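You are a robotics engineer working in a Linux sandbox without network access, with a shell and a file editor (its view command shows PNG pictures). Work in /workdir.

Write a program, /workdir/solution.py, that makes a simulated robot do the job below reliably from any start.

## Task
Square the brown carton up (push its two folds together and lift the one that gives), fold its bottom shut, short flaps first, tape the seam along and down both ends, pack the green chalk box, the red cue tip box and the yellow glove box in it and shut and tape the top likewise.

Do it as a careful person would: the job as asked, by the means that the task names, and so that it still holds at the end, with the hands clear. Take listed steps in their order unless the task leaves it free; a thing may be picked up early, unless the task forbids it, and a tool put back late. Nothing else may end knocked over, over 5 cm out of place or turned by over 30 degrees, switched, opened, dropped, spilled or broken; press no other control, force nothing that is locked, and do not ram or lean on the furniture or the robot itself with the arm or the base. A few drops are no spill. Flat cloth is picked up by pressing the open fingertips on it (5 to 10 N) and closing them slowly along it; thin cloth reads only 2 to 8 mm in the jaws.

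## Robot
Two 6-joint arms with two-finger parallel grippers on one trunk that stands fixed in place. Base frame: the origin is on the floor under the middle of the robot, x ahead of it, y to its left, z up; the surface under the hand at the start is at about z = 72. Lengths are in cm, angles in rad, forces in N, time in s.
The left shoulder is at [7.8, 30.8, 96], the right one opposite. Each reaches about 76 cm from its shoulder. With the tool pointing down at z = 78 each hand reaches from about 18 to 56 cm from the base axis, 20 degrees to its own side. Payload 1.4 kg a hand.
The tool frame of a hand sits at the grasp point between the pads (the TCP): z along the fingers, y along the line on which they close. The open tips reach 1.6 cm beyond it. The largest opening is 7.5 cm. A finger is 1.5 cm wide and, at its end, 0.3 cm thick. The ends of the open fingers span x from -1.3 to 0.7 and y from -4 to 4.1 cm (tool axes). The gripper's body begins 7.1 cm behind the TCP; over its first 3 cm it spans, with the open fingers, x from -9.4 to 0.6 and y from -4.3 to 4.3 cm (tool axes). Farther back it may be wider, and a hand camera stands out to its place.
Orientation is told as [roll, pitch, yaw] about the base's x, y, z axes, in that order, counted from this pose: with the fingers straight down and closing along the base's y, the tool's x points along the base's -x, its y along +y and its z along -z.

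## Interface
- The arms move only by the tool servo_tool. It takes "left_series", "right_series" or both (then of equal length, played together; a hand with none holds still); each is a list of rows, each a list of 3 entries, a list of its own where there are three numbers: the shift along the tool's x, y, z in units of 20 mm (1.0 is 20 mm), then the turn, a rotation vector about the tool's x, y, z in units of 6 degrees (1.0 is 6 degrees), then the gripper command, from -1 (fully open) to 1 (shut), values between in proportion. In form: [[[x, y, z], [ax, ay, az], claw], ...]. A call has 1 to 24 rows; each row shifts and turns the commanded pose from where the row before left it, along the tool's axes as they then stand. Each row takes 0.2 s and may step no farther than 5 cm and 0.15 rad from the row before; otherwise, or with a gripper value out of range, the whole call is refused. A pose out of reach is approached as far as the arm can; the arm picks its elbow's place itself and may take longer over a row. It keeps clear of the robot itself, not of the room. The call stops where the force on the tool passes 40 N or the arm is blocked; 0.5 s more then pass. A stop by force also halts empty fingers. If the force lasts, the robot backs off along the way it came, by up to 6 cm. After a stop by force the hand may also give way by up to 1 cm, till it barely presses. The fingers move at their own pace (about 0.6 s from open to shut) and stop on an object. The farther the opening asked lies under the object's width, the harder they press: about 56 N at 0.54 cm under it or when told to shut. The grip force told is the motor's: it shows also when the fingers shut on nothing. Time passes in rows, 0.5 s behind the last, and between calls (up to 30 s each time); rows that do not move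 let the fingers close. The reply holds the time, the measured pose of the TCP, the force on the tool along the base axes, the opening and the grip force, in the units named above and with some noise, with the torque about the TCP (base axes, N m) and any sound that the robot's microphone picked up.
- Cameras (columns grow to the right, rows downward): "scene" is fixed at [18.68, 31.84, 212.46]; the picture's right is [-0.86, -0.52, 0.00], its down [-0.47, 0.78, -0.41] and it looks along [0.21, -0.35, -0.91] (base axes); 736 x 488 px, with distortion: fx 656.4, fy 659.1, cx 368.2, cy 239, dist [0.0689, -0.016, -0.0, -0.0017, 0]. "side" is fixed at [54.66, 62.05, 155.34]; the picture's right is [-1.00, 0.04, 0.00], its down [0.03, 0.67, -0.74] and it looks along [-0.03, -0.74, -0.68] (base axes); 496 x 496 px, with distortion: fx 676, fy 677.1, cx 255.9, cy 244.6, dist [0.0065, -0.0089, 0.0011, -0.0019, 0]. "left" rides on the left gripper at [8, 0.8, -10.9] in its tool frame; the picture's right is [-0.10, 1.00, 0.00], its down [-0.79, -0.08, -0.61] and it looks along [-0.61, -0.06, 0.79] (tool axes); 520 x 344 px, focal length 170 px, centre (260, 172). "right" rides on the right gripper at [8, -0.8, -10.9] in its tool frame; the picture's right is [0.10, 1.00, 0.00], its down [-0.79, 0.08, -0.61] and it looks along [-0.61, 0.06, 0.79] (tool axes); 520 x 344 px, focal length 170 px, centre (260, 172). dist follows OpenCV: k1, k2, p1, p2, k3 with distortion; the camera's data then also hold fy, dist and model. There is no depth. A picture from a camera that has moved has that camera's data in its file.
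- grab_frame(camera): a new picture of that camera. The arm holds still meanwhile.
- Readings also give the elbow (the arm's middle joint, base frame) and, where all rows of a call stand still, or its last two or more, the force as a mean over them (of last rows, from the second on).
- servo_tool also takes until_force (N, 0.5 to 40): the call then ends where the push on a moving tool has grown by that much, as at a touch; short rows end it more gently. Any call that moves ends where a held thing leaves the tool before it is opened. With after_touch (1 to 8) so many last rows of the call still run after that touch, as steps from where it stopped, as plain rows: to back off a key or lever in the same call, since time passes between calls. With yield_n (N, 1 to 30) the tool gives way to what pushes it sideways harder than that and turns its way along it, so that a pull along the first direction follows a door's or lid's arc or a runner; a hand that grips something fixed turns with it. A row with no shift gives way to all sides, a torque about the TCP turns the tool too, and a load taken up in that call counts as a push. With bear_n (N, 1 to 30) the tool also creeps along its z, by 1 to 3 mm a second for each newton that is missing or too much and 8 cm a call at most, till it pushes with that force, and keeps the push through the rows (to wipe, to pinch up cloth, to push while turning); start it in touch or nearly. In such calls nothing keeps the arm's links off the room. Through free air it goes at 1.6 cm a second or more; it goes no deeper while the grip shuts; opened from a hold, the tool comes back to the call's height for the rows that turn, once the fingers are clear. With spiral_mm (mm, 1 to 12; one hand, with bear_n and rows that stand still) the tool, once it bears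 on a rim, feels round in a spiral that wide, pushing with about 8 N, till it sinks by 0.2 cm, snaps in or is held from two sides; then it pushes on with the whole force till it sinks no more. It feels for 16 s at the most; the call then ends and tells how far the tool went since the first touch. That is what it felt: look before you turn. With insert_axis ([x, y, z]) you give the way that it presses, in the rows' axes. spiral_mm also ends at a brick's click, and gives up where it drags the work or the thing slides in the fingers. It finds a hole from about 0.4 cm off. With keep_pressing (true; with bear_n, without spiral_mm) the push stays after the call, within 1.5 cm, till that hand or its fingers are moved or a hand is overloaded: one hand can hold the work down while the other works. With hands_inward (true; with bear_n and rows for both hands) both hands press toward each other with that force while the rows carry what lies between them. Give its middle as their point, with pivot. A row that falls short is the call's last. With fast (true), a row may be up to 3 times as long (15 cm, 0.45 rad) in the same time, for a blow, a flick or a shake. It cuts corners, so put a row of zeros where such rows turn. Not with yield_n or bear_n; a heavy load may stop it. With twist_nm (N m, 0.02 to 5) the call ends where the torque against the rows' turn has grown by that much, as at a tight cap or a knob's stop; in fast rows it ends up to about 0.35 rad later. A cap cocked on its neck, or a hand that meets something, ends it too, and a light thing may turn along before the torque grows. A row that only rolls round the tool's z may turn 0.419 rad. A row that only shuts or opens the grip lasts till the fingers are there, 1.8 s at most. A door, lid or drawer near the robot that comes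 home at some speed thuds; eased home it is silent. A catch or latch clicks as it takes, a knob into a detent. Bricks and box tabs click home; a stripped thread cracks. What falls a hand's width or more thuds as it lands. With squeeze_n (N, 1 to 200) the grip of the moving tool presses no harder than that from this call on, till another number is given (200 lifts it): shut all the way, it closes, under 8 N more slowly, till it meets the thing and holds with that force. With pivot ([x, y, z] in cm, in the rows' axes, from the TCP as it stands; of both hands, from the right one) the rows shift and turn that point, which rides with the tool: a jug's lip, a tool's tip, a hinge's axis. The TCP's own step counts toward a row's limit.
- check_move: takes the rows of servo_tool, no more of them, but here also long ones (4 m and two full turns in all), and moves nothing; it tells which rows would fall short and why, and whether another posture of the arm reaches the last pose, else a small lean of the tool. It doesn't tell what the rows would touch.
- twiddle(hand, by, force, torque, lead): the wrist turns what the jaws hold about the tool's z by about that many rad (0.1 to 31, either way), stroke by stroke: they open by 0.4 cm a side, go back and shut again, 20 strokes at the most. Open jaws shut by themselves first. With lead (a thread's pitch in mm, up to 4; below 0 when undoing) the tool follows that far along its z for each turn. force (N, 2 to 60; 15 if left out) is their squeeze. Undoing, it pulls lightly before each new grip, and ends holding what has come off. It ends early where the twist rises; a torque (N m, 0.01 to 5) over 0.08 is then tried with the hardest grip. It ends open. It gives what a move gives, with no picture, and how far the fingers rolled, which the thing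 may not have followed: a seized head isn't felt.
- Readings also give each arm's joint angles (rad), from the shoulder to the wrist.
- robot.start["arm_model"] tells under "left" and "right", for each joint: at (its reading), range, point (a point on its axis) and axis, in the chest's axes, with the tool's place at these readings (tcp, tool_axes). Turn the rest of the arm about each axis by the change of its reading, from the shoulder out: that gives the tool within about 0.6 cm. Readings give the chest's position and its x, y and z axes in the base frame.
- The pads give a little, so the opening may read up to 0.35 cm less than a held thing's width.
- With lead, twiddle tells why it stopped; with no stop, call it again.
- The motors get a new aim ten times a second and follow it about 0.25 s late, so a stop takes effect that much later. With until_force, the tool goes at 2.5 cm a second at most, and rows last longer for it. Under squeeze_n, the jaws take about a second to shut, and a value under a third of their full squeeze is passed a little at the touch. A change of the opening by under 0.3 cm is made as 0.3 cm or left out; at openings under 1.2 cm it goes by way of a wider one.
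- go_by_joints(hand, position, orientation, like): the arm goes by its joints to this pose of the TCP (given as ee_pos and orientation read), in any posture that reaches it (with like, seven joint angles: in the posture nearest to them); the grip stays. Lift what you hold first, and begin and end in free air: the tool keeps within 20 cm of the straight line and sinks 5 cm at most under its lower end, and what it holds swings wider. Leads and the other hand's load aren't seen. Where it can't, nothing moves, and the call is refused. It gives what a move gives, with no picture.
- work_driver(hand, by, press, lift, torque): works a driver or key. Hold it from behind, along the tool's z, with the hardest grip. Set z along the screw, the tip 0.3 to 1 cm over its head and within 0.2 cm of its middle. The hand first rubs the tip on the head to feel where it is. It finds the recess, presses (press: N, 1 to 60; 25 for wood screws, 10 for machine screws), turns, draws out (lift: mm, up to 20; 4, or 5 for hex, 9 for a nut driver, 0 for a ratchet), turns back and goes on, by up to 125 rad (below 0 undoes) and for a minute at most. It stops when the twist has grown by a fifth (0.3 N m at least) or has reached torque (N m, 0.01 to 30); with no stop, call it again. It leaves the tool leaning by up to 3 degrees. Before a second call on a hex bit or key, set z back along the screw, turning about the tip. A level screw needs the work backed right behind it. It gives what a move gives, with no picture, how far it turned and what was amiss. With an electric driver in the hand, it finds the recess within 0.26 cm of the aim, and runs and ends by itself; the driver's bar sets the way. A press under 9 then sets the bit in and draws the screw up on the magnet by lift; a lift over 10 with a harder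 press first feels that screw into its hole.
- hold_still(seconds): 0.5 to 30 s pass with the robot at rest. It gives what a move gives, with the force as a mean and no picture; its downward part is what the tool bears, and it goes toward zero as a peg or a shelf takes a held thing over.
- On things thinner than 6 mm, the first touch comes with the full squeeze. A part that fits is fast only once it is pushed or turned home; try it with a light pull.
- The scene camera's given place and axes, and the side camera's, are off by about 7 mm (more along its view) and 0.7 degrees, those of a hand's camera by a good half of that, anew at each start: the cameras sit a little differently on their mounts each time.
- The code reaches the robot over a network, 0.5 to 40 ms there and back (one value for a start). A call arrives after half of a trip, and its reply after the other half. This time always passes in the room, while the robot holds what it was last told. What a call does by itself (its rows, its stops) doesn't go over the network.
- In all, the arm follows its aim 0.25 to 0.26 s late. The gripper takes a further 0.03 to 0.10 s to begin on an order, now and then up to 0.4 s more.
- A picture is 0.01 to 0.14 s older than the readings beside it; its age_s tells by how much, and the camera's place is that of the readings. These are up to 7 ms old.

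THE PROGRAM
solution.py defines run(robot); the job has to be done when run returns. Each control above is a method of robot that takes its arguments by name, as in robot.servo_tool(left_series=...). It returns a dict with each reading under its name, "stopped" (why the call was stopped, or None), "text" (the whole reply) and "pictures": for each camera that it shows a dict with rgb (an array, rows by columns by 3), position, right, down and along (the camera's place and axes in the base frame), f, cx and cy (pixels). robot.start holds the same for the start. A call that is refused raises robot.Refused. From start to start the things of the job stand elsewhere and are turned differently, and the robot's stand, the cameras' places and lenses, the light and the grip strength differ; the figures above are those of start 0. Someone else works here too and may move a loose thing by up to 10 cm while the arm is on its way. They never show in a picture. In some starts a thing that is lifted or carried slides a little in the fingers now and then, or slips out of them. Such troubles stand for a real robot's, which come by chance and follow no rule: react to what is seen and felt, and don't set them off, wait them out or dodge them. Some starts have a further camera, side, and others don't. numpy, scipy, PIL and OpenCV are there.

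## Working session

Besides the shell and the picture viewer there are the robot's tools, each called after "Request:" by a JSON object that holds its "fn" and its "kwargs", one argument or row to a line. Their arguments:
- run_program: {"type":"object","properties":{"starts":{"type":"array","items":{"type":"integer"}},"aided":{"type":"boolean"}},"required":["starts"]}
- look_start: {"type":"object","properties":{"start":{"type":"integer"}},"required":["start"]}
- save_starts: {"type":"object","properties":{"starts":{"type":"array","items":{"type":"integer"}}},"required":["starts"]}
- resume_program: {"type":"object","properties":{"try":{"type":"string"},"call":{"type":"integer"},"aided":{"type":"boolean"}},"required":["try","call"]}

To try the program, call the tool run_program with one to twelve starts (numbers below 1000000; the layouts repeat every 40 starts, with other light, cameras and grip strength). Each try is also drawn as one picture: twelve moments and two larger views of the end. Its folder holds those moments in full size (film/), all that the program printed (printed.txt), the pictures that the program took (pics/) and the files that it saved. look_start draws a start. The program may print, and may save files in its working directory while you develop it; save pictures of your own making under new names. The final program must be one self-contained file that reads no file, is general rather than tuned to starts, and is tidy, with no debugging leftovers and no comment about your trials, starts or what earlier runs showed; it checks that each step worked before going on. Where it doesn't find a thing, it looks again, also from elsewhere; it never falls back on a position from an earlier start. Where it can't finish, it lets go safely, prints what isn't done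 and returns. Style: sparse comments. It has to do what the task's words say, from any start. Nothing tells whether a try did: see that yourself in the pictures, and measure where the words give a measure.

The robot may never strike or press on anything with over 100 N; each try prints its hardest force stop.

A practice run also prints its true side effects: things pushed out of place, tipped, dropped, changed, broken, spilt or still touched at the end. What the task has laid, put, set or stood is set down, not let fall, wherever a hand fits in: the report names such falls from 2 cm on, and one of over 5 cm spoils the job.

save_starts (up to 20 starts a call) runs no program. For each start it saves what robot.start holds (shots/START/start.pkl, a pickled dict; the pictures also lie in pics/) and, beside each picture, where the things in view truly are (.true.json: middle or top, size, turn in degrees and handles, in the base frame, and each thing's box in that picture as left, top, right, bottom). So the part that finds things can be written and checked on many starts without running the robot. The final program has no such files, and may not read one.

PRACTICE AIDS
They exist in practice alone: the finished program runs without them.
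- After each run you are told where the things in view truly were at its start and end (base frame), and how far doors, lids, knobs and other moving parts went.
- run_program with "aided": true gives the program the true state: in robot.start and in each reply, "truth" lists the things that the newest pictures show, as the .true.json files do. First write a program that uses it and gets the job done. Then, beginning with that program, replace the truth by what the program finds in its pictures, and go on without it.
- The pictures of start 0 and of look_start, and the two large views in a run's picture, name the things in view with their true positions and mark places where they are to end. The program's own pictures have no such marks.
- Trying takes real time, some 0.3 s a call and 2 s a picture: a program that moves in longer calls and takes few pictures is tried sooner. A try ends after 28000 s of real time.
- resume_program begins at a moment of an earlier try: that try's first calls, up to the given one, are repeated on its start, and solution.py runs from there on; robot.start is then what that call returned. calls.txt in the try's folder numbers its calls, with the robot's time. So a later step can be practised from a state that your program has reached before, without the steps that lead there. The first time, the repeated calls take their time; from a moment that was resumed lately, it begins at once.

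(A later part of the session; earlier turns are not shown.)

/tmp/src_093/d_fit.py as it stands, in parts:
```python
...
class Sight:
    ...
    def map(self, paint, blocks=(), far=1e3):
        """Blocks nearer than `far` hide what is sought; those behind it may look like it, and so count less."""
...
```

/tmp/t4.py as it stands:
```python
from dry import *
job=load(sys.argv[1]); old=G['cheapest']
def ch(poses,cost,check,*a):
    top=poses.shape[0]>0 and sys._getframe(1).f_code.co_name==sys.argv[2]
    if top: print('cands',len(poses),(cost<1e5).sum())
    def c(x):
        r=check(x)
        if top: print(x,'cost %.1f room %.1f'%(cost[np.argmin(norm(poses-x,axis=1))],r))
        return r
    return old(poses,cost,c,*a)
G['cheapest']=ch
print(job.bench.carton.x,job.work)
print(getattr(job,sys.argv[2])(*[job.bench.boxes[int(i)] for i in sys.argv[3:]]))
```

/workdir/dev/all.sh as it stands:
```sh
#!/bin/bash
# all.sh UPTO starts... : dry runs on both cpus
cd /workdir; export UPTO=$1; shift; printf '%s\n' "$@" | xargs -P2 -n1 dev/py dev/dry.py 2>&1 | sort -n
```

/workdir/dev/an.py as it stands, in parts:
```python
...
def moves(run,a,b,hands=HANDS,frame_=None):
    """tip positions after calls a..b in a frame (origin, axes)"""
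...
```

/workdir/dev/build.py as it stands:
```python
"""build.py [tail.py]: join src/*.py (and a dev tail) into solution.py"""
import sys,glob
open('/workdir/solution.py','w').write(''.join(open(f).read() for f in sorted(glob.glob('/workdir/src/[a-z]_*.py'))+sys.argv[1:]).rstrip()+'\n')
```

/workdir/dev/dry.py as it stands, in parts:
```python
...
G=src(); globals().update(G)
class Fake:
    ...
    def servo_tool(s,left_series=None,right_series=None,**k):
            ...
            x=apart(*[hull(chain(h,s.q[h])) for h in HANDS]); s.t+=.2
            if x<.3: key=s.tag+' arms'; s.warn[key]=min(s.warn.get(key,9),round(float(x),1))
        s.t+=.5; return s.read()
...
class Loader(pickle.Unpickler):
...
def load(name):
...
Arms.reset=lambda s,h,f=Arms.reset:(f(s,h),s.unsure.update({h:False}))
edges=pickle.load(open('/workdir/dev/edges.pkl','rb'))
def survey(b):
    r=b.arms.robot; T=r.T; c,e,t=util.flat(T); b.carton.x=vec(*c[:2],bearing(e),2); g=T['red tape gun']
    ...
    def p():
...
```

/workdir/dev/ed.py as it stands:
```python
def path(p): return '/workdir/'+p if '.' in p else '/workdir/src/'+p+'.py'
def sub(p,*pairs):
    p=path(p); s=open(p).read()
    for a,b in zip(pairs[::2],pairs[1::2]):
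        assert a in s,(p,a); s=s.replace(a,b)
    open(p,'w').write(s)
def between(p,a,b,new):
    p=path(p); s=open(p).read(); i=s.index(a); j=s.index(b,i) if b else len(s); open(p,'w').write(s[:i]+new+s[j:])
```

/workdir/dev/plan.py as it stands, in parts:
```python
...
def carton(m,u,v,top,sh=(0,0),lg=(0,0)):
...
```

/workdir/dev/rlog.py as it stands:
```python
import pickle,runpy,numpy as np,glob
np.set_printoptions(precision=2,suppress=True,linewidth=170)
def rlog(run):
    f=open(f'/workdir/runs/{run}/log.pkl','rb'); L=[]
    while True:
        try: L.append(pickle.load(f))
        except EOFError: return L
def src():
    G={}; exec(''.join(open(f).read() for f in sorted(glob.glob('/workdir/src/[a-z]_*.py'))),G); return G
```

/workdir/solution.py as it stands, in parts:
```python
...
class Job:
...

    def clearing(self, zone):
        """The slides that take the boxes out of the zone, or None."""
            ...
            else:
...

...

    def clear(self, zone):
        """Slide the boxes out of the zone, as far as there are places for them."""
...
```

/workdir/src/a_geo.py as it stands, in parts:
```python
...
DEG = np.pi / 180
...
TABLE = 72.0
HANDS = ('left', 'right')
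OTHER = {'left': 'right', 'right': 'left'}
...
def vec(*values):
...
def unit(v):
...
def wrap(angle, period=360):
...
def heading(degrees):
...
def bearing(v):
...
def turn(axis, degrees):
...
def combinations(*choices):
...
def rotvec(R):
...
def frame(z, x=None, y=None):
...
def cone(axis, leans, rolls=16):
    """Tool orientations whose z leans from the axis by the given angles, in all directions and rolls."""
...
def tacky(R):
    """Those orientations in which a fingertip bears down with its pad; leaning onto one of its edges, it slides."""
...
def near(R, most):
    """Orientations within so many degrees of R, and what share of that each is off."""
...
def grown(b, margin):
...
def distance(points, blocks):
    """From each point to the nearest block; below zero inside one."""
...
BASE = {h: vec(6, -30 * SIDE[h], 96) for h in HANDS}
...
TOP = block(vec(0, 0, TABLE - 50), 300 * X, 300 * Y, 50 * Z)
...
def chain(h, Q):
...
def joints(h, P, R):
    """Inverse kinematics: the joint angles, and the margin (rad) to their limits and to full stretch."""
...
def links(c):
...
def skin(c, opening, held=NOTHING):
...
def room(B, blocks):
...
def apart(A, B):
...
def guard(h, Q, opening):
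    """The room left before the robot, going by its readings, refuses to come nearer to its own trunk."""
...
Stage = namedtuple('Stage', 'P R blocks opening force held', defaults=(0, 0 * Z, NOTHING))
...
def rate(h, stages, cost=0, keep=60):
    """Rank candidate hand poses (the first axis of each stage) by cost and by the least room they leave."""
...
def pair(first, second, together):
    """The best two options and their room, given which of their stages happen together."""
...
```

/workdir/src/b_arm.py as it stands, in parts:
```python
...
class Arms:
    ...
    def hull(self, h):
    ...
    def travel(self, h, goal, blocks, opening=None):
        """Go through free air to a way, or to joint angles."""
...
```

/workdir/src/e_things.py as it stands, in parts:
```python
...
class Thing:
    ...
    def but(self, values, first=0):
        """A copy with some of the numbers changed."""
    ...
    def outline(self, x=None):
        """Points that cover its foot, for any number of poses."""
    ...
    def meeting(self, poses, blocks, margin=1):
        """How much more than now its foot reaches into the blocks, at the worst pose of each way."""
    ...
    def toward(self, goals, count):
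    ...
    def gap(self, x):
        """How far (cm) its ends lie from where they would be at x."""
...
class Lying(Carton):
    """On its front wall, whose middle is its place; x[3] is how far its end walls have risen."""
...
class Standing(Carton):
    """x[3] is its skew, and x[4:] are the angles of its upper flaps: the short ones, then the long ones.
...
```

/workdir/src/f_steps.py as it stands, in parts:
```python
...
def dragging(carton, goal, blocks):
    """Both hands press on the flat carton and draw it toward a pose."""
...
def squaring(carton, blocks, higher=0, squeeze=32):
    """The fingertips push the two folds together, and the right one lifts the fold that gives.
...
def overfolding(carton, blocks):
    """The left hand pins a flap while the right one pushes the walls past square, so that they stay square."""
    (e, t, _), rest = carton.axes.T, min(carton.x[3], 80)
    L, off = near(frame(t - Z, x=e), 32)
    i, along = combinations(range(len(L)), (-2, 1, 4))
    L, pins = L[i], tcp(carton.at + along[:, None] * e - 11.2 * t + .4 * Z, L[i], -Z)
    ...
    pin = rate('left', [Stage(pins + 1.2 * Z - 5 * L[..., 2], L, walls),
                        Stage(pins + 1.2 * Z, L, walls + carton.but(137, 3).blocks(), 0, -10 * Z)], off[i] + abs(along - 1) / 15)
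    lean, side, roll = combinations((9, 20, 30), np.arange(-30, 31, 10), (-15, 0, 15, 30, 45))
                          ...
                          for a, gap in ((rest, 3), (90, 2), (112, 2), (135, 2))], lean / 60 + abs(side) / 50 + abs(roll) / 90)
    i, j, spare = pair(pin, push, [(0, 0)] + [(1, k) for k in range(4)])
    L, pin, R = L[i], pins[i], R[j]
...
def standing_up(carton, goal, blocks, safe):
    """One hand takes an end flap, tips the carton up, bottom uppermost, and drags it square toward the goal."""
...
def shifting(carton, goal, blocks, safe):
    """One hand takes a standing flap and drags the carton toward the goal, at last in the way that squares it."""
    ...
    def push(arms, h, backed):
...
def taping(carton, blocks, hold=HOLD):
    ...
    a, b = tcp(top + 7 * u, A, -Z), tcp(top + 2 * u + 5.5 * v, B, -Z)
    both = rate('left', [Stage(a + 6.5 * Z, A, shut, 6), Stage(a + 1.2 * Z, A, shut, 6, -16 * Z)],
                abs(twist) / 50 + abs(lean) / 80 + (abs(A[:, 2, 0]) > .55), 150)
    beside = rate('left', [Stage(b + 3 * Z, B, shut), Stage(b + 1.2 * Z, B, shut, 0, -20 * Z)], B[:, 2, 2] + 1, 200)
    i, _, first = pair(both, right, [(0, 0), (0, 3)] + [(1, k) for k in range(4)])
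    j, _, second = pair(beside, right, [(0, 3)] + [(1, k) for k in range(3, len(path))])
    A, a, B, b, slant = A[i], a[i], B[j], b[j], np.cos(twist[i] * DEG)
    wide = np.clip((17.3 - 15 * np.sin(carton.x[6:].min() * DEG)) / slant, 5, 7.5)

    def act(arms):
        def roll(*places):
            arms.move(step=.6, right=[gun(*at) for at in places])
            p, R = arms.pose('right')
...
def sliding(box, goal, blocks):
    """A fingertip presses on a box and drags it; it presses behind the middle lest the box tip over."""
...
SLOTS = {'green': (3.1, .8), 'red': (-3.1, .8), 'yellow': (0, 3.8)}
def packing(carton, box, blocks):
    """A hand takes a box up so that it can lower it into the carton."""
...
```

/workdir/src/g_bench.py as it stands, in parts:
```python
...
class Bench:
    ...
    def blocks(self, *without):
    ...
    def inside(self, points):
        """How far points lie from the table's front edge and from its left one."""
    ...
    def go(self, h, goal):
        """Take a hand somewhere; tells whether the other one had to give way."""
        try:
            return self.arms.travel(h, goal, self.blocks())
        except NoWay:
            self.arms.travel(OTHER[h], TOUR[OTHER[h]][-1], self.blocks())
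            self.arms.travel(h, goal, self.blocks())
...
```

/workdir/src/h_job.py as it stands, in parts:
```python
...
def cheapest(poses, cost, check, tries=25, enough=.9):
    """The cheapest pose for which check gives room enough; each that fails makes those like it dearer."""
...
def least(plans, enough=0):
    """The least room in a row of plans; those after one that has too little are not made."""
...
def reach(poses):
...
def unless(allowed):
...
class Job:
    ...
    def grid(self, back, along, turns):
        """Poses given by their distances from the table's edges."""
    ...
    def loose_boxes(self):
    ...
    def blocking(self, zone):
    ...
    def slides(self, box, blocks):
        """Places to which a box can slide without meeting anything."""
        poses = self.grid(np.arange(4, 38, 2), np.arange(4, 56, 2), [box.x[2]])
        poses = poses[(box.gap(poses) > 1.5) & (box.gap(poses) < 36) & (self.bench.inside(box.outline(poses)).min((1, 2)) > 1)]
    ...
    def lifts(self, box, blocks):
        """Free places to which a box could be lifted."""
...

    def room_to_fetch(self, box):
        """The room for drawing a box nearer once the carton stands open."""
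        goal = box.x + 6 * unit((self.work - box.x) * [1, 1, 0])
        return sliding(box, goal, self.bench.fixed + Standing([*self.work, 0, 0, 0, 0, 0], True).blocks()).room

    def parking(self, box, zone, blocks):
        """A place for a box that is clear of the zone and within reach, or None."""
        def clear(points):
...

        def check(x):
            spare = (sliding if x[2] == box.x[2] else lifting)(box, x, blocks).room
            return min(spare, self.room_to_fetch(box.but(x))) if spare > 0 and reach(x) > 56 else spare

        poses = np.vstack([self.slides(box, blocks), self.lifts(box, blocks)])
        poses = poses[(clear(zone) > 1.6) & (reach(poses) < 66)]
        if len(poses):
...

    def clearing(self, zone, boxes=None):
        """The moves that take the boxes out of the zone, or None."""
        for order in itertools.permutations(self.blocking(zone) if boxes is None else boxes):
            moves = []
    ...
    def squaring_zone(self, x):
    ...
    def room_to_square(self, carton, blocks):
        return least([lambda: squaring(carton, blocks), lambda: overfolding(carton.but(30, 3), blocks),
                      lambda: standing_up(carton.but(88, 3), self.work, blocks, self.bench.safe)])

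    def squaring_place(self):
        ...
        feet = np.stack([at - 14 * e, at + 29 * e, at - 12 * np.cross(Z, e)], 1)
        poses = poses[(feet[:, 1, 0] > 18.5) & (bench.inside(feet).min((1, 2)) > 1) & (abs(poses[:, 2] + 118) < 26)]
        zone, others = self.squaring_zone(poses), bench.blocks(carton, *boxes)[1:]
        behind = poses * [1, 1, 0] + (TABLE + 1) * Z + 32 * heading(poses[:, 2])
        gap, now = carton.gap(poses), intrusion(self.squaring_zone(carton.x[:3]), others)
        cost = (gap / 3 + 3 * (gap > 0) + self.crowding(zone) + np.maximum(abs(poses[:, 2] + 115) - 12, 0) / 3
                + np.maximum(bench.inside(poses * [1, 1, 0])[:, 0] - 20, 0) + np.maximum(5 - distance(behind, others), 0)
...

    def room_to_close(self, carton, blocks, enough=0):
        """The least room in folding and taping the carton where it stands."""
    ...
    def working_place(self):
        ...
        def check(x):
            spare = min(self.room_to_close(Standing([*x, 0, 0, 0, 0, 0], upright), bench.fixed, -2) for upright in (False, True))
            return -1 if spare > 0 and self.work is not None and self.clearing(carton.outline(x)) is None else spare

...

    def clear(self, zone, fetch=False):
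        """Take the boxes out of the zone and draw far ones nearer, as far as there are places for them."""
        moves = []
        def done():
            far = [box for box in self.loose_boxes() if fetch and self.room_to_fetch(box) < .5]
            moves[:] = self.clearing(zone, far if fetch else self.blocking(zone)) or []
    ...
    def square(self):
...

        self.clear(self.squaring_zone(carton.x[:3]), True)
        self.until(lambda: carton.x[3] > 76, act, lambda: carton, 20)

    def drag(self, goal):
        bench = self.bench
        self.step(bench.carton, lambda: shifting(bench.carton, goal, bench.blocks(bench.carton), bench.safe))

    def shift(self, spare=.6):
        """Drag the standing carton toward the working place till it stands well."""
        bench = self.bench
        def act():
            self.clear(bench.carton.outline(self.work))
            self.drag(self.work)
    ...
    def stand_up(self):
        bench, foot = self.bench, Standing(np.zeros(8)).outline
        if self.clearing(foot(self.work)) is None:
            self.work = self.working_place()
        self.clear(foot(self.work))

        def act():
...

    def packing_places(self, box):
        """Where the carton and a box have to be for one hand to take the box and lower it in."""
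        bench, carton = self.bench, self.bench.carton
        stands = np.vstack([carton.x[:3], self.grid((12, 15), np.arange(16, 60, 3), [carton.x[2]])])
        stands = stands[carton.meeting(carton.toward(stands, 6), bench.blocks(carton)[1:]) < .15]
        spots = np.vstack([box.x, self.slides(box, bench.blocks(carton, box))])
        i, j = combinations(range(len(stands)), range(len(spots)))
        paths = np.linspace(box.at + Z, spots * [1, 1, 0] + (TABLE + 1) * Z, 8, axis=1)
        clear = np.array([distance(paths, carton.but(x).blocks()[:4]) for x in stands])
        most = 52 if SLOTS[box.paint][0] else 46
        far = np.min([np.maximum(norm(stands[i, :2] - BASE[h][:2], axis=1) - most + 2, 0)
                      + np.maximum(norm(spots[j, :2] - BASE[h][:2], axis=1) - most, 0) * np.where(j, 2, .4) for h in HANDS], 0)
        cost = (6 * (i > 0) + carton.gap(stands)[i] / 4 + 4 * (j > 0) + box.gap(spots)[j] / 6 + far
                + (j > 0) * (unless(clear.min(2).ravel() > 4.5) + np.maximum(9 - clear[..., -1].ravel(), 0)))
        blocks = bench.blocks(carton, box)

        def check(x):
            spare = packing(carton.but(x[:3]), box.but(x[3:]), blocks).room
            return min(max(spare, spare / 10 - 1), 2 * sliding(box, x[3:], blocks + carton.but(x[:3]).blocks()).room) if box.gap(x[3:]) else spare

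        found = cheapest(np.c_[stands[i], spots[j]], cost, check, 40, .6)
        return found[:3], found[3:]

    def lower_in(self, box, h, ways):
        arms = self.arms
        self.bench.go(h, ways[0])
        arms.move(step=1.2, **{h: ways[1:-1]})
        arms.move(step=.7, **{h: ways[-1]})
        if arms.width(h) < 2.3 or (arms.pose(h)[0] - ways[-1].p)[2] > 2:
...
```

```bash
cd /workdir && cat > /tmp/e10.py <<'EOF'
from ed import *
sub('h_job',"if fetch and self.room_to_fetch(box) < .5]","if fetch and reach(box.x) > 60 and self.room_to_fetch(box) < 0]")
EOF
dev/py /tmp/e10.py; cat > /tmp/t11.py <<'EOF'
from lay import *
job=load(sys.argv[1]); b=job.bench; old=G['cheapest']
def ch(poses,cost,check,*a):
    print('cands',len(poses))
    def c(x):
        r=check(x); print('  ',x,'cost %.1f room %.1f'%(cost[np.argmin(norm(poses-x,axis=1))],r)); return r
    return old(poses,cost,c,*a)
G['cheapest']=ch
x=vec(*map(float,sys.argv[2:5])) if sys.argv[2:] else b.carton.x[:3]
zone=job.squaring_zone(x); boxes=job.blocking(zone) if sys.argv[2:] else [b.boxes[2]]
for box in boxes:
    print(box.name,box.x,reach(box.x),job.room_to_fetch(box),len(job.slides(box,b.blocks(box))),len(job.lifts(box,b.blocks(box))))
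    print(job.parking(box,zone,b.blocks(box)))
EOF
dev/py /tmp/t11.py 1_1; dev/py /tmp/t4.py 14_1 squaring_place | head -14; dev/py dev/lay.py 1_1 14_1 17_2 17_fail
```

```text
yellow box [ 75.7 -15.9 136. ] 71.11188367635891 0.7769660949707031 10 0
cands 2
   [ 70.08 -15.28 136.  ] cost 8.0 room 1.1
[ 70.08 -15.28 136.  ]
[  37.5  -13.4 -143.     2. ] [ 39.96  -5.33 135.  ]
cands 1622 234
[  35.5   -9.4 -125. ] cost 9.6 room -1.0
[  29.5   -5.4 -107. ] cost 9.8 room -0.9
[  27.5   -9.4 -107. ] cost 12.4 room -1.0
[  33.5   -9.4 -119. ] cost 10.0 room -1.0
[  29.5   -3.4 -101. ] cost 11.7 room -5.6
[  25.5   -7.4 -101. ] cost 12.8 room -0.9
[  31.5   -7.4 -113. ] cost 9.6 room -0.9
[ 25.5  -7.4 -95. ] cost 15.6 room -0.5
[  35.5   -3.4 -125. ] cost 27.8 room -1.0
[  33.5    0.6 -107. ] cost 30.3 room -3.3
[  37.5   -9.4 -125. ] cost 24.1 room -0.8
[  31.5   -5.4 -101. ] cost 13.8 room -0.5
```

View /workdir/v/a.png

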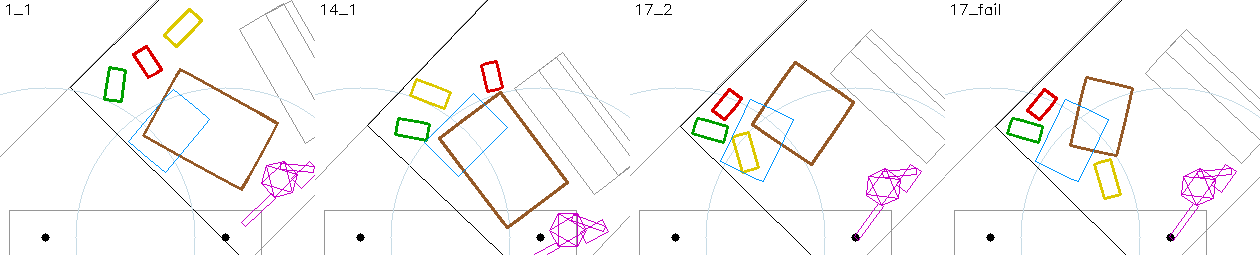

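```bash
cd /workdir && cat > /tmp/t12.py <<'EOF'
from dry import *
out={}
for yaw in map(int,sys.argv[1:]):
    print('yaw',yaw)
    for x in (28,32,36,40,44,48):
        row=[]
        for y in (-20,-15,-10,-5,0,5,10):
            c=Lying([x,y,yaw,2]); s=squaring(c,[TOP]).room
            o=overfolding(c.but(30,3),[TOP]).room if s>-.99 else -1
            out[x,y,yaw]=s,o; row.append('%4.1f/%4.1f'%(s,o))
        print(x,' '.join(row))
EOF
dev/py /tmp/t12.py -140 -120 > /tmp/o1.txt & dev/py /tmp/t12.py -130 -110 -100 > /tmp/o2.txt; wait; cat /tmp/o1.txt /tmp/o2.txt
```

```text
yaw -140
28 -5.2/-1.0 -5.2/-1.0 -5.4/-1.0 -5.6/-1.0 -5.6/-1.0 -5.6/-1.0 -5.2/-1.0
32 -3.2/-1.0 -4.0/-1.0 -4.0/-1.0 -4.5/-1.0 -4.5/-1.0 -4.5/-1.0 -4.5/-1.0
36 -1.3/-1.0 -2.4/-1.0 -2.4/-1.0 -2.4/-1.0 -2.4/-1.0 -2.4/-1.0 -2.4/-1.0
40  0.3/ 1.1 -1.3/-1.0 -1.3/-1.0 -1.3/-1.0 -1.3/-1.0 -1.3/-1.0 -1.3/-1.0
44  0.8/ 2.5  0.8/ 2.5  0.9/ 2.5  0.7/ 2.5  0.5/ 2.5  0.2/ 2.5 -0.8/ 2.5
48  0.3/ 3.0  0.8/ 3.0  0.7/ 3.0  0.6/ 3.0  0.0/ 3.0 -0.5/ 3.0 -0.2/ 2.4
yaw -120
28 -0.7/-4.6 -1.1/-1.0 -1.6/-1.0 -1.6/-1.0 -1.6/-1.0 -1.6/-1.0 -1.6/-1.0
32  1.4/-3.7  0.9/-3.9  0.8/-3.3  0.8/-3.3  0.7/-3.3  0.5/-3.3  0.4/-1.9
36  1.9/-3.3  1.8/-4.3  1.7/-4.3  1.7/-4.3  1.7/-1.9  1.6/-0.9  1.5/-0.4
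40  1.9/-0.3  1.9/-0.3  1.9/ 0.4  1.9/ 0.5  1.8/ 0.6  1.8/ 0.9  1.6/ 1.2
44  1.9/ 0.4  1.9/ 0.9  1.9/ 1.4  1.9/ 1.2  1.9/ 1.6  1.9/ 2.1  1.9/ 2.2
48  1.9/ 2.0  1.9/ 2.1  1.9/ 1.8  1.9/ 2.4  1.9/ 2.9  1.9/ 2.6  1.9/ 2.6
yaw -130
28 -4.1/-1.0 -4.1/-1.0 -4.1/-1.0 -4.1/-1.0 -4.1/-1.0 -4.1/-1.0 -4.1/-1.0
32 -1.3/-1.0 -1.7/-1.0 -2.4/-1.0 -2.4/-1.0 -2.4/-1.0 -2.4/-1.0 -2.4/-1.0
36  1.1/-0.6  0.2/-0.6  0.0/-0.4  0.0/-0.4 -0.1/ 0.1 -0.3/ 0.3 -0.6/ 0.3
40  1.8/ 0.8  1.6/ 1.2  1.3/ 1.7  1.4/ 1.8  1.0/ 2.2  1.0/ 2.2  0.4/ 2.2
44  1.8/ 1.9  1.8/ 2.2  1.8/ 2.2  1.8/ 2.7  1.8/ 2.6  1.4/ 2.6  0.9/ 2.5
48  1.8/ 2.9  1.8/ 2.9  1.8/ 3.0  1.8/ 3.0  1.8/ 3.0  1.6/ 3.0  1.1/ 3.0
yaw -110
28  1.4/-5.7  0.8/-5.7  1.1/-5.1  1.3/-4.8  1.3/-4.2  1.2/-4.1  0.9/-4.3
32  1.7/-4.3  1.7/-4.4  1.8/-5.2  1.8/-3.7  1.8/-5.2  1.8/-4.3  1.6/-4.3
36  1.9/-3.5  1.9/-5.2  1.9/-3.4  1.9/-3.3  1.9/-2.5  1.8/-4.3  1.8/-4.3
40  1.9/-3.7  1.9/-3.4  1.9/-3.3  1.9/-0.8  1.9/-0.2  1.9/ 0.1  1.9/ 0.2
44  1.9/-0.4  1.9/-0.1  1.9/-0.1  1.9/ 0.2  1.9/ 0.4  1.9/ 1.2  1.9/ 1.3
48  1.9/ 0.7  1.9/ 0.7  1.9/ 1.0  1.9/ 1.2  1.9/ 1.7  1.9/ 1.8  1.9/ 2.2
yaw -100
28  1.6/-5.8  1.7/-5.8  1.7/-5.8  1.9/-5.6  1.8/-5.8  1.7/-5.2  1.7/-4.7
32  1.6/-5.7  1.9/-4.8  1.9/-5.1  1.9/-5.2  1.9/-4.6  1.9/-5.2  1.9/-3.4
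36  1.8/-4.6  1.9/-5.1  1.9/-4.6  1.9/-4.2  1.9/-5.2  1.9/-5.2  1.9/-2.5
40  1.8/-1.7  1.9/-3.8  1.9/-4.6  1.9/-3.9  1.9/-3.4  1.9/-1.6  1.9/-1.3
44  1.9/-0.8  1.9/-0.8  1.9/-0.8  1.9/-0.4  1.9/ 0.0  1.9/ 0.0  1.9/ 0.3
48  1.9/ 0.2  1.9/ 0.2  1.9/ 0.5  1.9/ 0.5  1.9/ 0.5  1.9/ 0.6  1.9/ 1.3
```

```bash
cd /workdir && cp src/f_steps.py /tmp/f_before_pin.py && cat > /tmp/e11.py <<'EOF'
from ed import *
sub('f_steps',"    L, off = near(frame(t - Z, x=e), 32)\n    i, along = combinations(range(len(L)), (-2, 1, 4))",
"    L = tacky(cone(-Z, (35, 45, 55, 62), 24))\n    L = L[L[..., 2] @ t > .45]\n    i, along = combinations(range(len(L)), (-5, -2, 1, 4))",
"off[i] + abs(along - 1) / 15)","1 - L[..., 2] @ unit(t - Z) + abs(L[:, 2, 0]) + abs(along - 1) / 15)",
"    i, j, spare = pair(pin, push, [(0, 0)]","    DBG[:] = pin.room.max(), push.room.max()\n    i, j, spare = pair(pin, push, [(0, 0)]","FREE = ","DBG = []\nFREE = ")
EOF
dev/py /tmp/e11.py; cat > /tmp/t12.py <<'EOF'
from dry import *
for yaw in map(int,sys.argv[1:]):
    print('yaw',yaw)
    for x in (28,32,36,40):
        row=[]
        for y in (-20,-10,0,10):
            c=Lying([x,y,yaw,2]); o=overfolding(c.but(30,3),[TOP]).room
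            row.append('%4.1f (%4.1f %4.1f)'%(o,*DBG))
        print(x,' '.join(row))
EOF
dev/py /tmp/t12.py  -120 -130 > /tmp/o1.txt & dev/py /tmp/t12.py -110 -100 > /tmp/o2.txt; wait; cat /tmp/o1.txt /tmp/o2.txt
```

```text
yaw -120
28 -4.5 (-4.5 -0.5) -3.5 (-3.5 -2.0) -2.8 (-2.8 -2.2) -2.9 (-2.9 -2.0)
32 -2.3 (-2.3  2.2) -2.3 (-2.3  1.8) -2.3 (-2.3  1.7) -2.3 (-2.3  1.8)
36 -1.2 (-1.2  3.0) -1.8 (-1.8  3.0) -1.8 (-1.8  3.0) -0.3 (-0.3  3.0)
40  0.3 ( 0.3  3.0)  0.3 ( 0.3  3.0)  0.3 ( 0.3  3.0)  0.4 ( 0.4  3.0)
yaw -130
28 -4.4 (-4.4 -2.9) -4.8 (-4.4 -4.8) -4.8 (-2.3 -4.8) -4.8 (-1.5 -4.8)
32 -4.4 (-4.4 -2.0) -4.4 (-4.4 -2.3) -2.3 (-0.5 -2.3) -2.3 (-0.5 -2.3)
36 -0.2 (-0.2  1.6)  0.1 ( 0.1  1.3)  0.1 ( 0.1  1.3)  0.1 ( 0.1  1.3)
40  1.7 ( 1.7  3.0)  1.4 ( 1.4  3.0)  1.0 ( 1.1  3.0)  1.1 ( 1.1  3.0)
yaw -110
28 -4.8 (-4.8  2.8) -5.1 (-5.1  2.2) -4.8 (-4.8  2.2) -4.8 (-4.8  2.2)
32 -3.4 (-3.4  3.0) -3.4 (-3.4  3.0) -3.8 (-3.8  3.0) -3.1 (-3.1  3.0)
36 -1.7 (-1.7  3.0) -1.7 (-1.7  3.0) -1.7 (-1.7  3.0) -2.1 (-2.1  3.0)
40 -0.3 (-0.3  3.0) -0.3 (-0.3  3.0) -0.3 (-0.3  3.0) -0.1 (-0.1  3.0)
yaw -100
28 -4.9 (-4.9  3.0) -5.0 (-5.0  3.0) -4.9 (-4.9  3.0) -4.9 (-4.9  3.0)
32 -4.3 (-4.3  3.0) -4.3 (-4.3  3.0) -4.3 (-4.3  3.0) -4.5 (-4.5  3.0)
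36 -1.9 (-1.9  3.0) -1.8 (-1.8  3.0) -1.8 (-1.8  3.0) -2.0 (-2.0  3.0)
40 -1.2 (-1.2  3.0) -0.2 (-0.2  3.0) -0.2 (-0.2  3.0) -0.2 (-0.2  3.0)
```

```bash
cd /workdir && cat > /tmp/e11.py <<'EOF'
from ed import *
sub('f_steps',"(35, 45, 55, 62), 24))\n    L = L[L[..., 2] @ t > .45]","(30, 37, 45, 55, 62), 36))\n    L = L[L[..., 2] @ t > .3]","(-5, -2, 1, 4))","(-9, -6, -2, 1, 4))",
"    DBG[:] = pin.room.max(), push.room.max()\n","    k = pin.index[0]; DBG[:] = pin.room.max(), along[k], *(L[k, :, 2] @ carton.axes)[:2], L[k, 2, 0]\n")
EOF
dev/py /tmp/e11.py; sed -i "s/(%4.1f %4.1f)/(%4.1f a%d %.2f %.2f %.2f)/; s/(-20,-10,0,10)/(-10,0)/" /tmp/t12.py; dev/py /tmp/t12.py  -120 -130 > /tmp/o1.txt & dev/py /tmp/t12.py -110 -100 > /tmp/o2.txt; wait; cat /tmp/o1.txt /tmp/o2.txt
```

```text
yaw -120
28 -3.4 (-3.4 a-9 0.25 0.44 -0.47) -5.1 (-5.1 a-9 0.52 0.31 0.46)
32 -2.1 (-2.1 a-9 0.33 0.50 -0.49) -1.4 (-1.4 a-9 0.33 0.50 0.49)
36 -0.9 (-0.9 a-9 0.25 0.44 0.09) -1.2 (-1.2 a-9 0.08 0.60 0.29)
40  0.9 ( 0.9 a1 0.71 0.42 -0.28)  0.9 ( 0.9 a1 0.33 0.63 0.44)
yaw -130
28 -4.8 (-2.4 a-9 0.17 0.47 -0.47) -4.8 (-1.4 a-9 0.17 0.47 0.43)
32 -2.3 (-1.3 a-9 0.24 0.55 0.34) -2.3 (-1.3 a-9 0.24 0.55 0.34)
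36  0.0 ( 0.0 a-2 0.62 0.53 -0.14)  0.1 ( 0.1 a-2 0.21 0.67 0.44)
40  2.1 ( 2.1 a1 0.62 0.53 -0.28)  1.6 ( 1.6 a1 0.21 0.67 0.44)
yaw -110
28 -3.7 (-3.7 a-9 0.32 0.39 -0.47) -4.6 (-4.6 a-9 0.32 0.39 0.09)
32 -2.9 (-2.9 a-9 0.32 0.39 -0.43) -3.9 (-3.9 a-9 0.42 0.43 0.49)
36 -1.4 (-1.4 a-9 0.19 0.57 -0.38) -1.4 (-1.4 a-9 0.08 0.49 0.17)
40 -0.8 (-0.8 a-2 0.43 0.56 -0.44) -0.8 (-0.8 a-2 0.43 0.56 -0.44)
yaw -100
28 -4.6 (-4.6 a-9 0.38 0.33 0.09) -4.2 (-4.2 a-9 0.38 0.33 0.00)
32 -2.9 (-2.9 a-9 0.38 0.33 -0.43) -2.9 (-2.9 a-9 0.38 0.33 -0.43)
36 -2.4 (-2.4 a-9 0.38 0.33 -0.38) -2.9 (-2.9 a-2 0.38 0.33 -0.43)
40 -1.0 (-1.0 a-6 0.38 0.33 0.17) -1.2 (-1.2 a-9 0.17 0.47 -0.00)
```

```bash
cd /workdir && cp /tmp/f_before_pin.py src/f_steps.py && cat > /tmp/e12.py <<'EOF'
from ed import *
sub('h_job','''        return least([lambda: squaring(carton, blocks), lambda: overfolding(carton.but(30, 3), blocks),
                      lambda: standing_up(carton.but(88, 3), self.work, blocks, self.bench.safe)])''',
'''        return least([lambda: overfolding(carton.but(30, 3), blocks), lambda: squaring(carton, blocks),
                      lambda: standing_up(carton.but(88, 3), self.work, blocks, self.bench.safe)], -1)''',
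'''        poses = poses[(feet[:, 1, 0] > 18.5) & (bench.inside(feet).min((1, 2)) > 1) & (abs(poses[:, 2] + 118) < 26)]
''','''        clear_of_plate = (feet[:, 1, 0] > 18.5) & ((at - 28 * np.cross(Z, e))[:, 0] > 15.5)
        poses = poses[clear_of_plate & (bench.inside(feet).min((1, 2)) > 1) & (abs(poses[:, 2] + 120) < 26)]
''',
"np.maximum(abs(poses[:, 2] + 115) - 12, 0) / 3","np.maximum(abs(poses[:, 2] + 122) - 9, 0) / 3",
'''        return sliding(box, goal, self.bench.fixed + Standing([*self.work, 0, 0, 0, 0, 0], True).blocks()).room
''','''        walls = Standing([*self.work, 0, 0, 0, 0, 0], True).blocks()
        return sliding(box, goal, self.bench.fixed + [grown(b, 3) for b in walls]).room
''',
'''        bench, foot = self.bench, Standing(np.zeros(8)).outline
        if self.clearing(foot(self.work)) is None:
            self.work = self.working_place()
        self.clear(foot(self.work))
''','''        bench = self.bench
        if self.clearing(self.way_to(self.work)) is None:
            self.work = self.working_place()
        self.clear(self.way_to(self.work))
''',
"self.clear(bench.carton.outline(self.work))","self.clear(self.way_to(self.work))",
"self.clearing(carton.outline(x)) is None","self.clearing(self.way_to(x)) is None",
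'''    def room_to_close(self''','''    def way_to(self, x):
        """Points that the standing carton passes on its way to x."""
        now = self.bench.carton.x
        carton = Standing([*now[:2], x[2] + wrap(now[2] - x[2], 180), 0, 0, 0, 0, 0])
        return np.vstack([carton.outline(pose) for pose in carton.toward(x, 4)])

    def room_to_close(self''')
EOF
dev/py /tmp/e12.py; time V=1 dev/all.sh 99 5 14 17 28 1 32 | cut -c1-330
```

```text
1 FAIL 8 packing the yellow box: the arms have no room for it t552 pics93 cpu24 f:2.3 stand:1.3 short:2.2 long:2.8 long:2.7 nudgi:3.0 takin:2.3 tapin:1.8 turni:3.0 packig:0.8 slidir:2.8 packir:1.9 slidiy:-5.1 !no_room_for_it slidiy:-5.1 !no_room_for_it slidiy:-5.1 !no_room_for_it 
5 ok t923 pics159 cpu75 stand:1.6 short:2.2 long:2.6 long:2.6 nudgi:2.5 takin:1.4 tapin:1.8 turni:3.0 slidig:0.5 packig:0.9 packir:1.9 slidiy:2.6 packiy:0.5 shift:2.7 short:3.0 long:2.7 long:2.7 takin:1.4 tapin:0.8 nudgi:2.6 
14 FAIL 1 squaring the carton up: the arms have no room for it t48 pics12 cpu161 dragg:3.0 squar:-2.8 !no_room_for_it squar:-2.8 !no_room_for_it squar:-2.8 !no_room_for_it 
17 ok t950 pics171 cpu74 stand:1.3 short:1.2 long:2.6 long:2.5 nudgi:2.0 takin:3.0 tapin:1.0 turni:3.0 slidig:3.0 packig:1.9 packir:0.7 shift:3.0 slidiy:0.7 packiy:0.6 short:1.2 long:2.5 long:2.8 takin:3.0 tapin:0.6 nudgi:2.1 {'taping arms': -4.3}
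28 ok t912 pics153 cpu64 short:2.7 long:2.6 long:2.7 nudgi:1.7 takin:1.9 tapin:0.8 turni:2.9 packig:0.7 shift:3.0 slidir:1.2 packir:0.7 slidiy:3.0 packiy:0.5 shift:3.0 short:3.0 long:2.7 long:2.7 takin:1.9 tapin:0.8 nudgi:2.6 {'squaring rguard': -0.2}
32 FAIL 8 packing the yellow box: the right hand finds no free way t561 pics93 cpu37 3 overf:2.9 stand:1.4 short:2.2 long:2.6 long:2.7 nudgi:2.2 takin:1.4 tapin:1.5 turni:3.0 packig:1.4 slidir:1.5 packir:1.9 shift:2.6 !ds_no_free_way shift:2.6 !ds_no_free_way shift:2.6 !ds_no_free_way 
real	3m43.255s
user	6m46.427s
sys	0m23.284s
```

```bash
cd /workdir && (dev/py /tmp/t4.py 14_1 squaring_place | head -24 > /tmp/o1.txt &) ; cat > /tmp/t13.py <<'EOF'
from lay import *
job=load('1_fail'); b=job.bench; box=b.boxes[2]; print(b.carton.x,job.work,box.x,job.room_to_fetch(box))
for d in (3,6,9,12,18):
    goal=box.x+d*unit((job.work-box.x)*[1,1,0]); p=sliding(box,goal,b.blocks(box)); w=next(iter(p.ready.values())); print(d,p.ready.keys(),p.room,w.R[:,2])
print(job.slides(box,b.blocks(b.carton,box))[:,:2].round().tolist()[:12], job.packing_places(box))
job=load('32_fail'); b=job.bench; a=job.arms; stand,spot=job.packing_places(b.boxes[2]); p=shifting(b.carton,stand,b.blocks(b.carton),b.safe); print(b.carton.x,stand,spot,p.ready)
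for h,w in p.ready.items():
    Q=joints(h,w.p,w.R)[0]; c=chain(h,Q); body=np.concatenate([skin(c,w.opening),links(c)],-2); print(Q,room(body,b.blocks()),guard(h,Q,w.opening),apart(hull(c),a.hull(OTHER[h])),a.aim)
EOF
dev/py /tmp/t13.py; sleep 20; cat /tmp/o1.txt
```

```text
[ 42.21 -12.05 140.     0.     0.     0.     0.     0.  ] [ 41.44 -11.4  140.  ] [ 75.7 -15.9 136. ] -3.852407217025757
3 dict_keys(['right']) 0.9915218323375186 [ 0.48  0.77 -0.42]
6 dict_keys(['right']) -0.8230347633361816 [ 0.48  0.77 -0.42]
9 dict_keys(['right']) -3.322254180908203 [ 0.48  0.77 -0.42]
12 dict_keys(['right']) -6.898695695400239 [ 0.48  0.77 -0.42]
18 dict_keys(['left']) -8.81135354078749 [ 0.83 -0.37 -0.42]
[[59.0, 13.0], [57.0, 12.0], [56.0, 10.0], [55.0, 9.0], [53.0, 7.0], [52.0, 6.0], [50.0, 5.0], [49.0, 3.0], [47.0, 2.0], [46.0, 0.0], [45.0, -1.0], [43.0, -3.0]] (array([ 42.21, -12.05, 140.  ]), array([ 48.88, -36.5 , 136.  ]))
[ 41.72  -7.01 140.     0.     0.     0.     0.     0.  ] [ 37.7   -3.99 140.  ] [ 50.94 -20.56  60.  ] {'left': Way(p=array([33.2 ,  0.27, 93.  ]), R=array([[ 0.64,  0.77,  0.  ],
       [ 0.77, -0.64,  0.  ],
       [ 0.  ,  0.  , -1.  ]]), opening=4.5, force=None, at=None)}
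[ 0.94  0.56  1.31  1.28  1.57 -1.33] 1.875468921661377 13.86636962890625 3.140313659953925 {'left': array([ 0.5 ,  0.25,  1.62,  0.49,  1.47, -1.02]), 'right': array([ 1.2 ,  1.34,  0.56,  1.49,  2.6 , -1.81])}
```

```bash
cd /workdir && cat /tmp/o1.txt; cat > /tmp/e13.py <<'EOF'
from ed import *
between('h_job','    def room_to_fetch','    def parking','')
between('h_job',"        def check(x):\n            spare = (sliding if","        poses = np.vstack([self.slides",'''        def check(x):
            return (sliding if x[2] == box.x[2] else lifting)(box, x, blocks).room

''')
sub('h_job',"def clearing(self, zone, boxes=None):","def clearing(self, zone):","self.blocking(zone) if boxes is None else boxes","self.blocking(zone)",
"def clear(self, zone, fetch=False):","def clear(self, zone):"," and draw far ones nearer,",",",
'''            far = [box for box in self.loose_boxes() if fetch and reach(box.x) > 60 and self.room_to_fetch(box) < 0]
            moves[:] = self.clearing(zone, far if fetch else self.blocking(zone)) or []
''','''            moves[:] = self.clearing(zone) or []
''',"        self.clear(self.squaring_zone(carton.x[:3]), True)\n","")
between('h_job','    def packing_places','    def lower_in','''    def packing_places(self, box):
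        """Where the carton and a box have to be for one hand to take the box and lower it in, or else to get nearer to that."""
        bench, carton, most = self.bench, self.bench.carton, 52 if SLOTS[box.paint][0] else 46
        blocks = bench.blocks(carton, box)
        stands = np.vstack([carton.x[:3], self.grid((12, 15), np.arange(16, 70, 3), [carton.x[2]])])
        stands = stands[carton.meeting(carton.toward(stands, 6), bench.blocks(carton)[1:]) < .15]
        spots = self.slides(box, blocks)
        spots = np.vstack([box.x, spots[box.gap(spots) < 18]])
        i, j = combinations(range(len(stands)), range(len(spots)))
        paths = np.linspace(box.at + Z, spots * [1, 1, 0] + (TABLE + 1) * Z, 8, axis=1)
        clear = np.array([distance(paths, carton.but(x).blocks()[:4]) for x in stands])
        far, barred = [], []
        for h in HANDS:
            stand, spot, out = ((x - BASE[h]) * [1, 1, 0] for x in (stands[i], spots[j], box.x))
            far.append(np.maximum(norm(stand, axis=1) - most + 2, 0) + np.maximum(norm(spot, axis=1) - most, 0) * np.where(j, 1.5, 1))
            barred.append(5 * max(norm(out) - 74, 0) + (norm(out) > 64) * np.maximum(19 - abs(np.cross(stand, unit(out))[:, 2]), 0) * 2)
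        cost = (6 * (i > 0) + carton.gap(stands)[i] / 4 + 4 * (j > 0) + box.gap(spots)[j] / 6 + np.min(far, 0) + np.min(barred, 0)
                + (j > 0) * (unless(clear.min(2).ravel() > 4.5) + np.maximum(9 - clear[..., -1].ravel(), 0)))

        def check(x):
            there = carton.but(x[:3])
            spare = packing(there, box.but(x[3:]), blocks).room
            return min(max(spare, -.5), 2 * sliding(box, x[3:], blocks + there.blocks()).room - 1) if box.gap(x[3:]) else spare

        found = cheapest(np.c_[stands[i], spots[j]], cost, check, 40, .6)
        return found[:3], found[3:]

''')
sub('g_bench',"        arms.travel(h, goal, self.blocks())\n\n    def look","        self.go(h, goal)\n\n    def look")
EOF
dev/py /tmp/e13.py; time FROM=6 V=1 dev/all.sh 99 1 32 21 15 | cut -c1-330
```

```text
[  37.5  -13.4 -143.     2. ] [ 39.96  -5.33 135.  ]
cands 1023 121
[  43.5  -13.4 -143. ] cost 38.0 room -1.0
[  39.5   -9.4 -131. ] cost 41.5 room -1.0
[  39.5    0.6 -131. ] cost 46.1 room -1.0
[  39.5   -7.4 -125. ] cost 43.5 room -1.0
[  43.5    2.6 -125. ] cost 47.6 room -2.2
[  39.5    4.6 -131. ] cost 47.4 room -1.3
[  39.5   -3.4 -125. ] cost 46.5 room -1.0
[  47.5   -7.4 -143. ] cost 55.7 room -1.0
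[  45.5    2.6 -113. ] cost 50.5 room -2.0
[  43.5  -11.4 -143. ] cost 48.5 room -1.0
[  41.5   -1.4 -113. ] cost 49.4 room -1.0
[  51.5   -5.4 -143. ] cost 59.2 room -2.4
[  41.5    4.6 -113. ] cost 49.2 room -0.1
[  41.5    4.6 -137. ] cost 48.9 room -2.2
[  39.5   -1.4 -131. ] cost 46.3 room -1.0
[  41.5  -11.4 -137. ] cost 51.0 room -1.0
[  45.5    0.6 -119. ] cost 50.0 room -2.1
[  47.5   -9.4 -143. ] cost 57.3 room -1.0
[  49.5   -5.4 -143. ] cost 56.8 room -2.3
[  43.5    4.6 -107. ] cost 53.6 room -1.0
[  39.5    4.6 -125. ] cost 48.0 room -1.0
[  43.5   -9.4 -143. ] cost 52.9 room -0.1
1 ok t903 pics153 cpu19 packig:0.8 slidir:2.7 packir:1.9 shift:3.0 slidiy:-0.6 shift:2.3 slidiy:3.0 packiy:0.6 short:3.0 long:2.6 long:2.7 takin:2.3 tapin:0.4 nudgi:3.0 
15 ok t903 pics153 cpu11 packig:0.7 slidir:3.0 packir:1.9 packiy:0.5 short:3.0 long:2.5 long:2.6 takin:0.5 tapin:0.8 nudgi:2.6 {'packing lguard': -0.4}
21 ok t901 pics153 cpu13 packig:0.6 slidir:2.6 packir:0.7 shift:3.0 slidiy:0.2 slidiy:2.4 packiy:0.5 shift:3.0 short:1.7 long:2.6 long:2.4 takin:1.9 tapin:0.1 nudgi:2.0 
32 ok t889 pics147 cpu15 packig:1.4 slidir:1.5 packir:1.9 shift:2.6 slidiy:1.6 packiy:0.5 shift:2.6 short:3.0 long:2.6 long:2.7 takin:1.4 tapin:1.5 nudgi:2.2 
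real	0m31.474s
user	0m56.993s
sys	0m2.649s
```

```bash
cd /workdir && sed -i 's/,job.room_to_fetch(box)//' /tmp/t11.py && dev/py /tmp/t11.py 14_1 39.5 -3.4 -125;  dev/py /tmp/t11.py 14_1 39.5 -9.4 -131; cat > /tmp/t14.py <<'EOF'
from lay import *
job=load('14_1'); b=job.bench
for x in ([39.5,-3.4,-125],[39.5,-9.4,-131]):
    zone=job.squaring_zone(vec(*x)); blocks=b.blocks(b.carton,*job.blocking(zone)); c=b.carton.but(x)
    print(overfolding(c.but(30,3),blocks).room,squaring(c,blocks).room,standing_up(c.but(88,3),job.work,blocks,b.safe).room,dragging(b.carton,vec(*x),blocks).room)
EOF
dev/py /tmp/t14.py
```

```text
green box [41.9 12.6 80. ] 39.894485834511016 17 71
cands 13
   [43.28 18.44 81.  ] cost 8.0 room 3.0
[43.28 18.44 81.  ]
yellow box [53.7  6.5 69. ] 53.17461800520997 31 24
cands 3
   [63.6 -3.  69. ] cost 9.8 room 2.5
[63.6 -3.  69. ]
red box [  59.5  -14.  -167. ] 55.84129296497351 16 30
cands 25
   [  60.77   -3.07 -167.  ] cost 8.4 room 3.0
[  60.77   -3.07 -167.  ]
yellow box [53.7  6.5 69. ] 53.17461800520997 31 24
cands 10
   [59.25  1.14 69.  ] cost 6.8 room 3.0
[59.25  1.14 69.  ]
0.7729584217071532 1.4539049148559569 0.9062928951404547 3.0
1.3420509338378905 -1 1.871144542330021 3.0
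```

```bash
cd /workdir && sed -i 's/(reach(poses) < 66)\]/(reach(poses) < 70)]/; s/poses = self.grid(np.arange(4, 38, 2), np.arange(4, 56, 2), \[box.x\[2\]\])/poses = self.grid(np.arange(4, 48, 2), np.arange(4, 70, 2), [box.x[2]])/' src/h_job.py && cat > /tmp/e14.py <<'EOF'
from ed import *
sub('dev/dry.py',"edges=pickle.load(open('/workdir/dev/edges.pkl','rb'))","edges=pickle.load(open('/workdir/dev/edges.pkl','rb'))\nif abs(wrap(bearing(edges[38][1])+45))>20: edges[38]=edges[38][0]*[0,0,1]+[48,36,0],heading(-45)")
EOF
dev/py - <<'EOF'
from dry import *
print(edges[38],edges[37]); st,T=util.load(38); print({k:v['centre'] for k,v in T.items() if 'flap' not in k and 'wall' not in k})
EOF
time V=1 dev/all.sh 99 14 19 | cut -c1-330; ls runs | grep start38
```

```text
(array([91.84, 12.58, 72.  ]), array([-0.57, -0.82, -0.  ])) (array([51.08, 35.09, 72.  ]), array([ 0.72, -0.7 ,  0.  ]))
14 FAIL 11 putting the tape gun back: it does not get there t1134 pics249 cpu83 dir:3.0 slidir:3.0 shift:3.0 slidir:2.9 packir:0.7 slidiy:0.5 packiy:0.5 shift:3.0 short:3.0 long:2.6 long:2.7 takin:1.0 tapin:1.3 nudgi:0.9 hauli:2.4 nudgi:1.8 nudgi:1.6 nudgi:0.4 hauli:2.4 hauli:2.4 
19 ok t811 pics135 cpu49  stand:2.0 shift:3.0 short:2.2 long:2.6 long:2.4 nudgi:2.6 takin:3.0 tapin:0.3 turni:3.0 packig:1.9 packir:0.4 slidiy:0.7 packiy:0.6 short:2.2 long:2.6 long:2.6 takin:3.0 tapin:0.6 nudgi:2.2 nudgi:2.5 {'taping arms': -4.2}Traceback (most recent call last):
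  File "<stdin>", line 2, in <module>
KeyError: 'centre'

real	1m23.920s
user	2m3.164s
sys	0m7.941s
```

```bash
cd /workdir && cat > /tmp/e14.py <<'EOF'
from ed import *
sub('dev/dry.py',"edges=pickle.load(open('/workdir/dev/edges.pkl','rb'))","edges=pickle.load(open('/workdir/dev/edges.pkl','rb')); edges[38]=vec(48,34,72),heading(-45)",
"            if x<.3: key=","            if x<-1 and os.environ.get('TB'): print(round(x,1),[(f.name,f.lineno) for f in traceback.extract_stack()[-6:-1]],s.q)\n            if x<.3: key=")
EOF
dev/py /tmp/e14.py; python3 dev/build.py; TB=1 FROM=4 dev/all.sh 5 19 | cut -c1-260 | head -8;  TB=1 FROM=10 dev/all.sh 11 19 | cut -c1-260 | head -8
```

```text
19 ok t372 pics60 cpu2  
-4.2 [('perform', 71), ('perform', 1955), ('act', 1510), ('move', 481), ('play', 433)] {'left': array([ 0.84,  0.72,  1.29,  1.12,  1.56, -1.  ]), 'right': array([ 0.45, -0.09,  2.14, -0.03,  1.07, -0.38])}
-4.1 [('perform', 71), ('perform', 1955), ('act', 1510), ('move', 481), ('play', 433)] {'left': array([ 0.82,  0.73,  1.26,  1.13,  1.54, -0.93]), 'right': array([ 0.45, -0.09,  2.14, -0.03,  1.07, -0.38])}
-3.8 [('perform', 71), ('perform', 1955), ('act', 1510), ('move', 481), ('play', 433)] {'left': array([ 0.86,  0.7 ,  1.32,  1.11,  1.59, -1.06]), 'right': array([ 0.45, -0.09,  2.14, -0.03,  1.07, -0.38])}
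-3.5 [('perform', 71), ('perform', 1955), ('act', 1510), ('move', 481), ('play', 433)] {'left': array([ 0.8 ,  0.74,  1.24,  1.14,  1.51, -0.86]), 'right': array([ 0.45, -0.09,  2.14, -0.03,  1.07, -0.38])}
-3.2 [('perform', 71), ('perform', 1955), ('act', 1510), ('move', 481), ('play', 433)] {'left': array([ 0.89,  0.67,  1.39,  1.07,  1.65, -1.2 ]), 'right': array([ 0.45, -0.09,  2.14, -0.03,  1.07, -0.38])}
-3.1 [('perform', 71), ('perform', 1955), ('act', 1510), ('move', 481), ('play', 433)] {'left': array([ 0.78,  0.76,  1.22,  1.14,  1.48, -0.8 ]), 'right': array([ 0.45, -0.09,  2.14, -0.03,  1.07, -0.38])}
-3.1 [('perform', 71), ('perform', 1955), ('act', 1510), ('move', 481), ('play', 433)] {'left': array([ 0.87,  0.68,  1.36,  1.09,  1.62, -1.13]), 'right': array([ 0.45, -0.09,  2.14, -0.03,  1.07, -0.38])}
-3.0 [('perform', 71), ('perform', 1955), ('act', 1510), ('move', 481), ('play', 433)] {'left': array([ 0.91,  0.65,  1.43,  1.05,  1.67, -1.26]), 'right': array([ 0.45, -0.09,  2.14, -0.03,  1.07, -0.38])}
```

```bash
cd /workdir && cat > /tmp/e15.py <<'EOF'
from ed import *
between('f_steps',"    both = rate('left', [Stage(a + 6.5","    wide = np.clip",'''    beside = rate('left', [Stage(b + 3 * Z, B, shut), Stage(b + 1.2 * Z, B, shut, 0, -20 * Z)], B[:, 2, 2] + 1, 200)
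    j, _, second = pair(beside, right, [(0, 3)] + [(1, k) for k in range(3, len(path))])
    B, b, roll = B[j], b[j], rotvec(np.swapaxes(A, 1, 2) @ B[j])
    both = rate('left', [Stage(a + 6.5 * Z, A, shut, 6), Stage(a + 1.2 * Z, A, shut, 6, -16 * Z)]
                + [Stage(a + k * (b - a) + 3 * Z, A @ turn(roll, k / DEG), shut) for k in (.25, .5, .75)],
                abs(twist) / 50 + abs(lean) / 80 + (abs(A[:, 2, 0]) > .55) + norm(roll, axis=1) / 4, 150)
    i, _, first = pair(both, right, [(0, 0), (0, 3), (2, 3), (3, 3), (4, 3)] + [(1, k) for k in range(4)])
    A, a, slant = A[i], a[i], np.cos(twist[i] * DEG)
''')
sub('f_steps',"B, b, roll = B[j]","B, b, swing = B[j]","turn(roll, k / DEG)","turn(swing, k / DEG)","norm(roll, axis=1) / 4","norm(swing, axis=1) / 4")
EOF
dev/py /tmp/e15.py; V=1 FROM=10 dev/all.sh 11 19 17 1 21 28 | cut -c1-260;  dev/py dev/lay.py 14_1 14_11 14_fail 14_8
```

```text
1 ok t874 pics144 cpu1 takin:2.3 tapin:0.4 
17 ok t916 pics162 cpu1 takin:3.0 tapin:0.8 {'taping arms': -4.3}
19 ok t753 pics120 cpu1 takin:3.0 tapin:0.3 
21 ok t873 pics144 cpu1 takin:1.9 tapin:-0.2 {'taping lguard': -0.3}
28 ok t878 pics144 cpu1 takin:1.9 tapin:0.6 {'squaring rguard': -0.2}
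```

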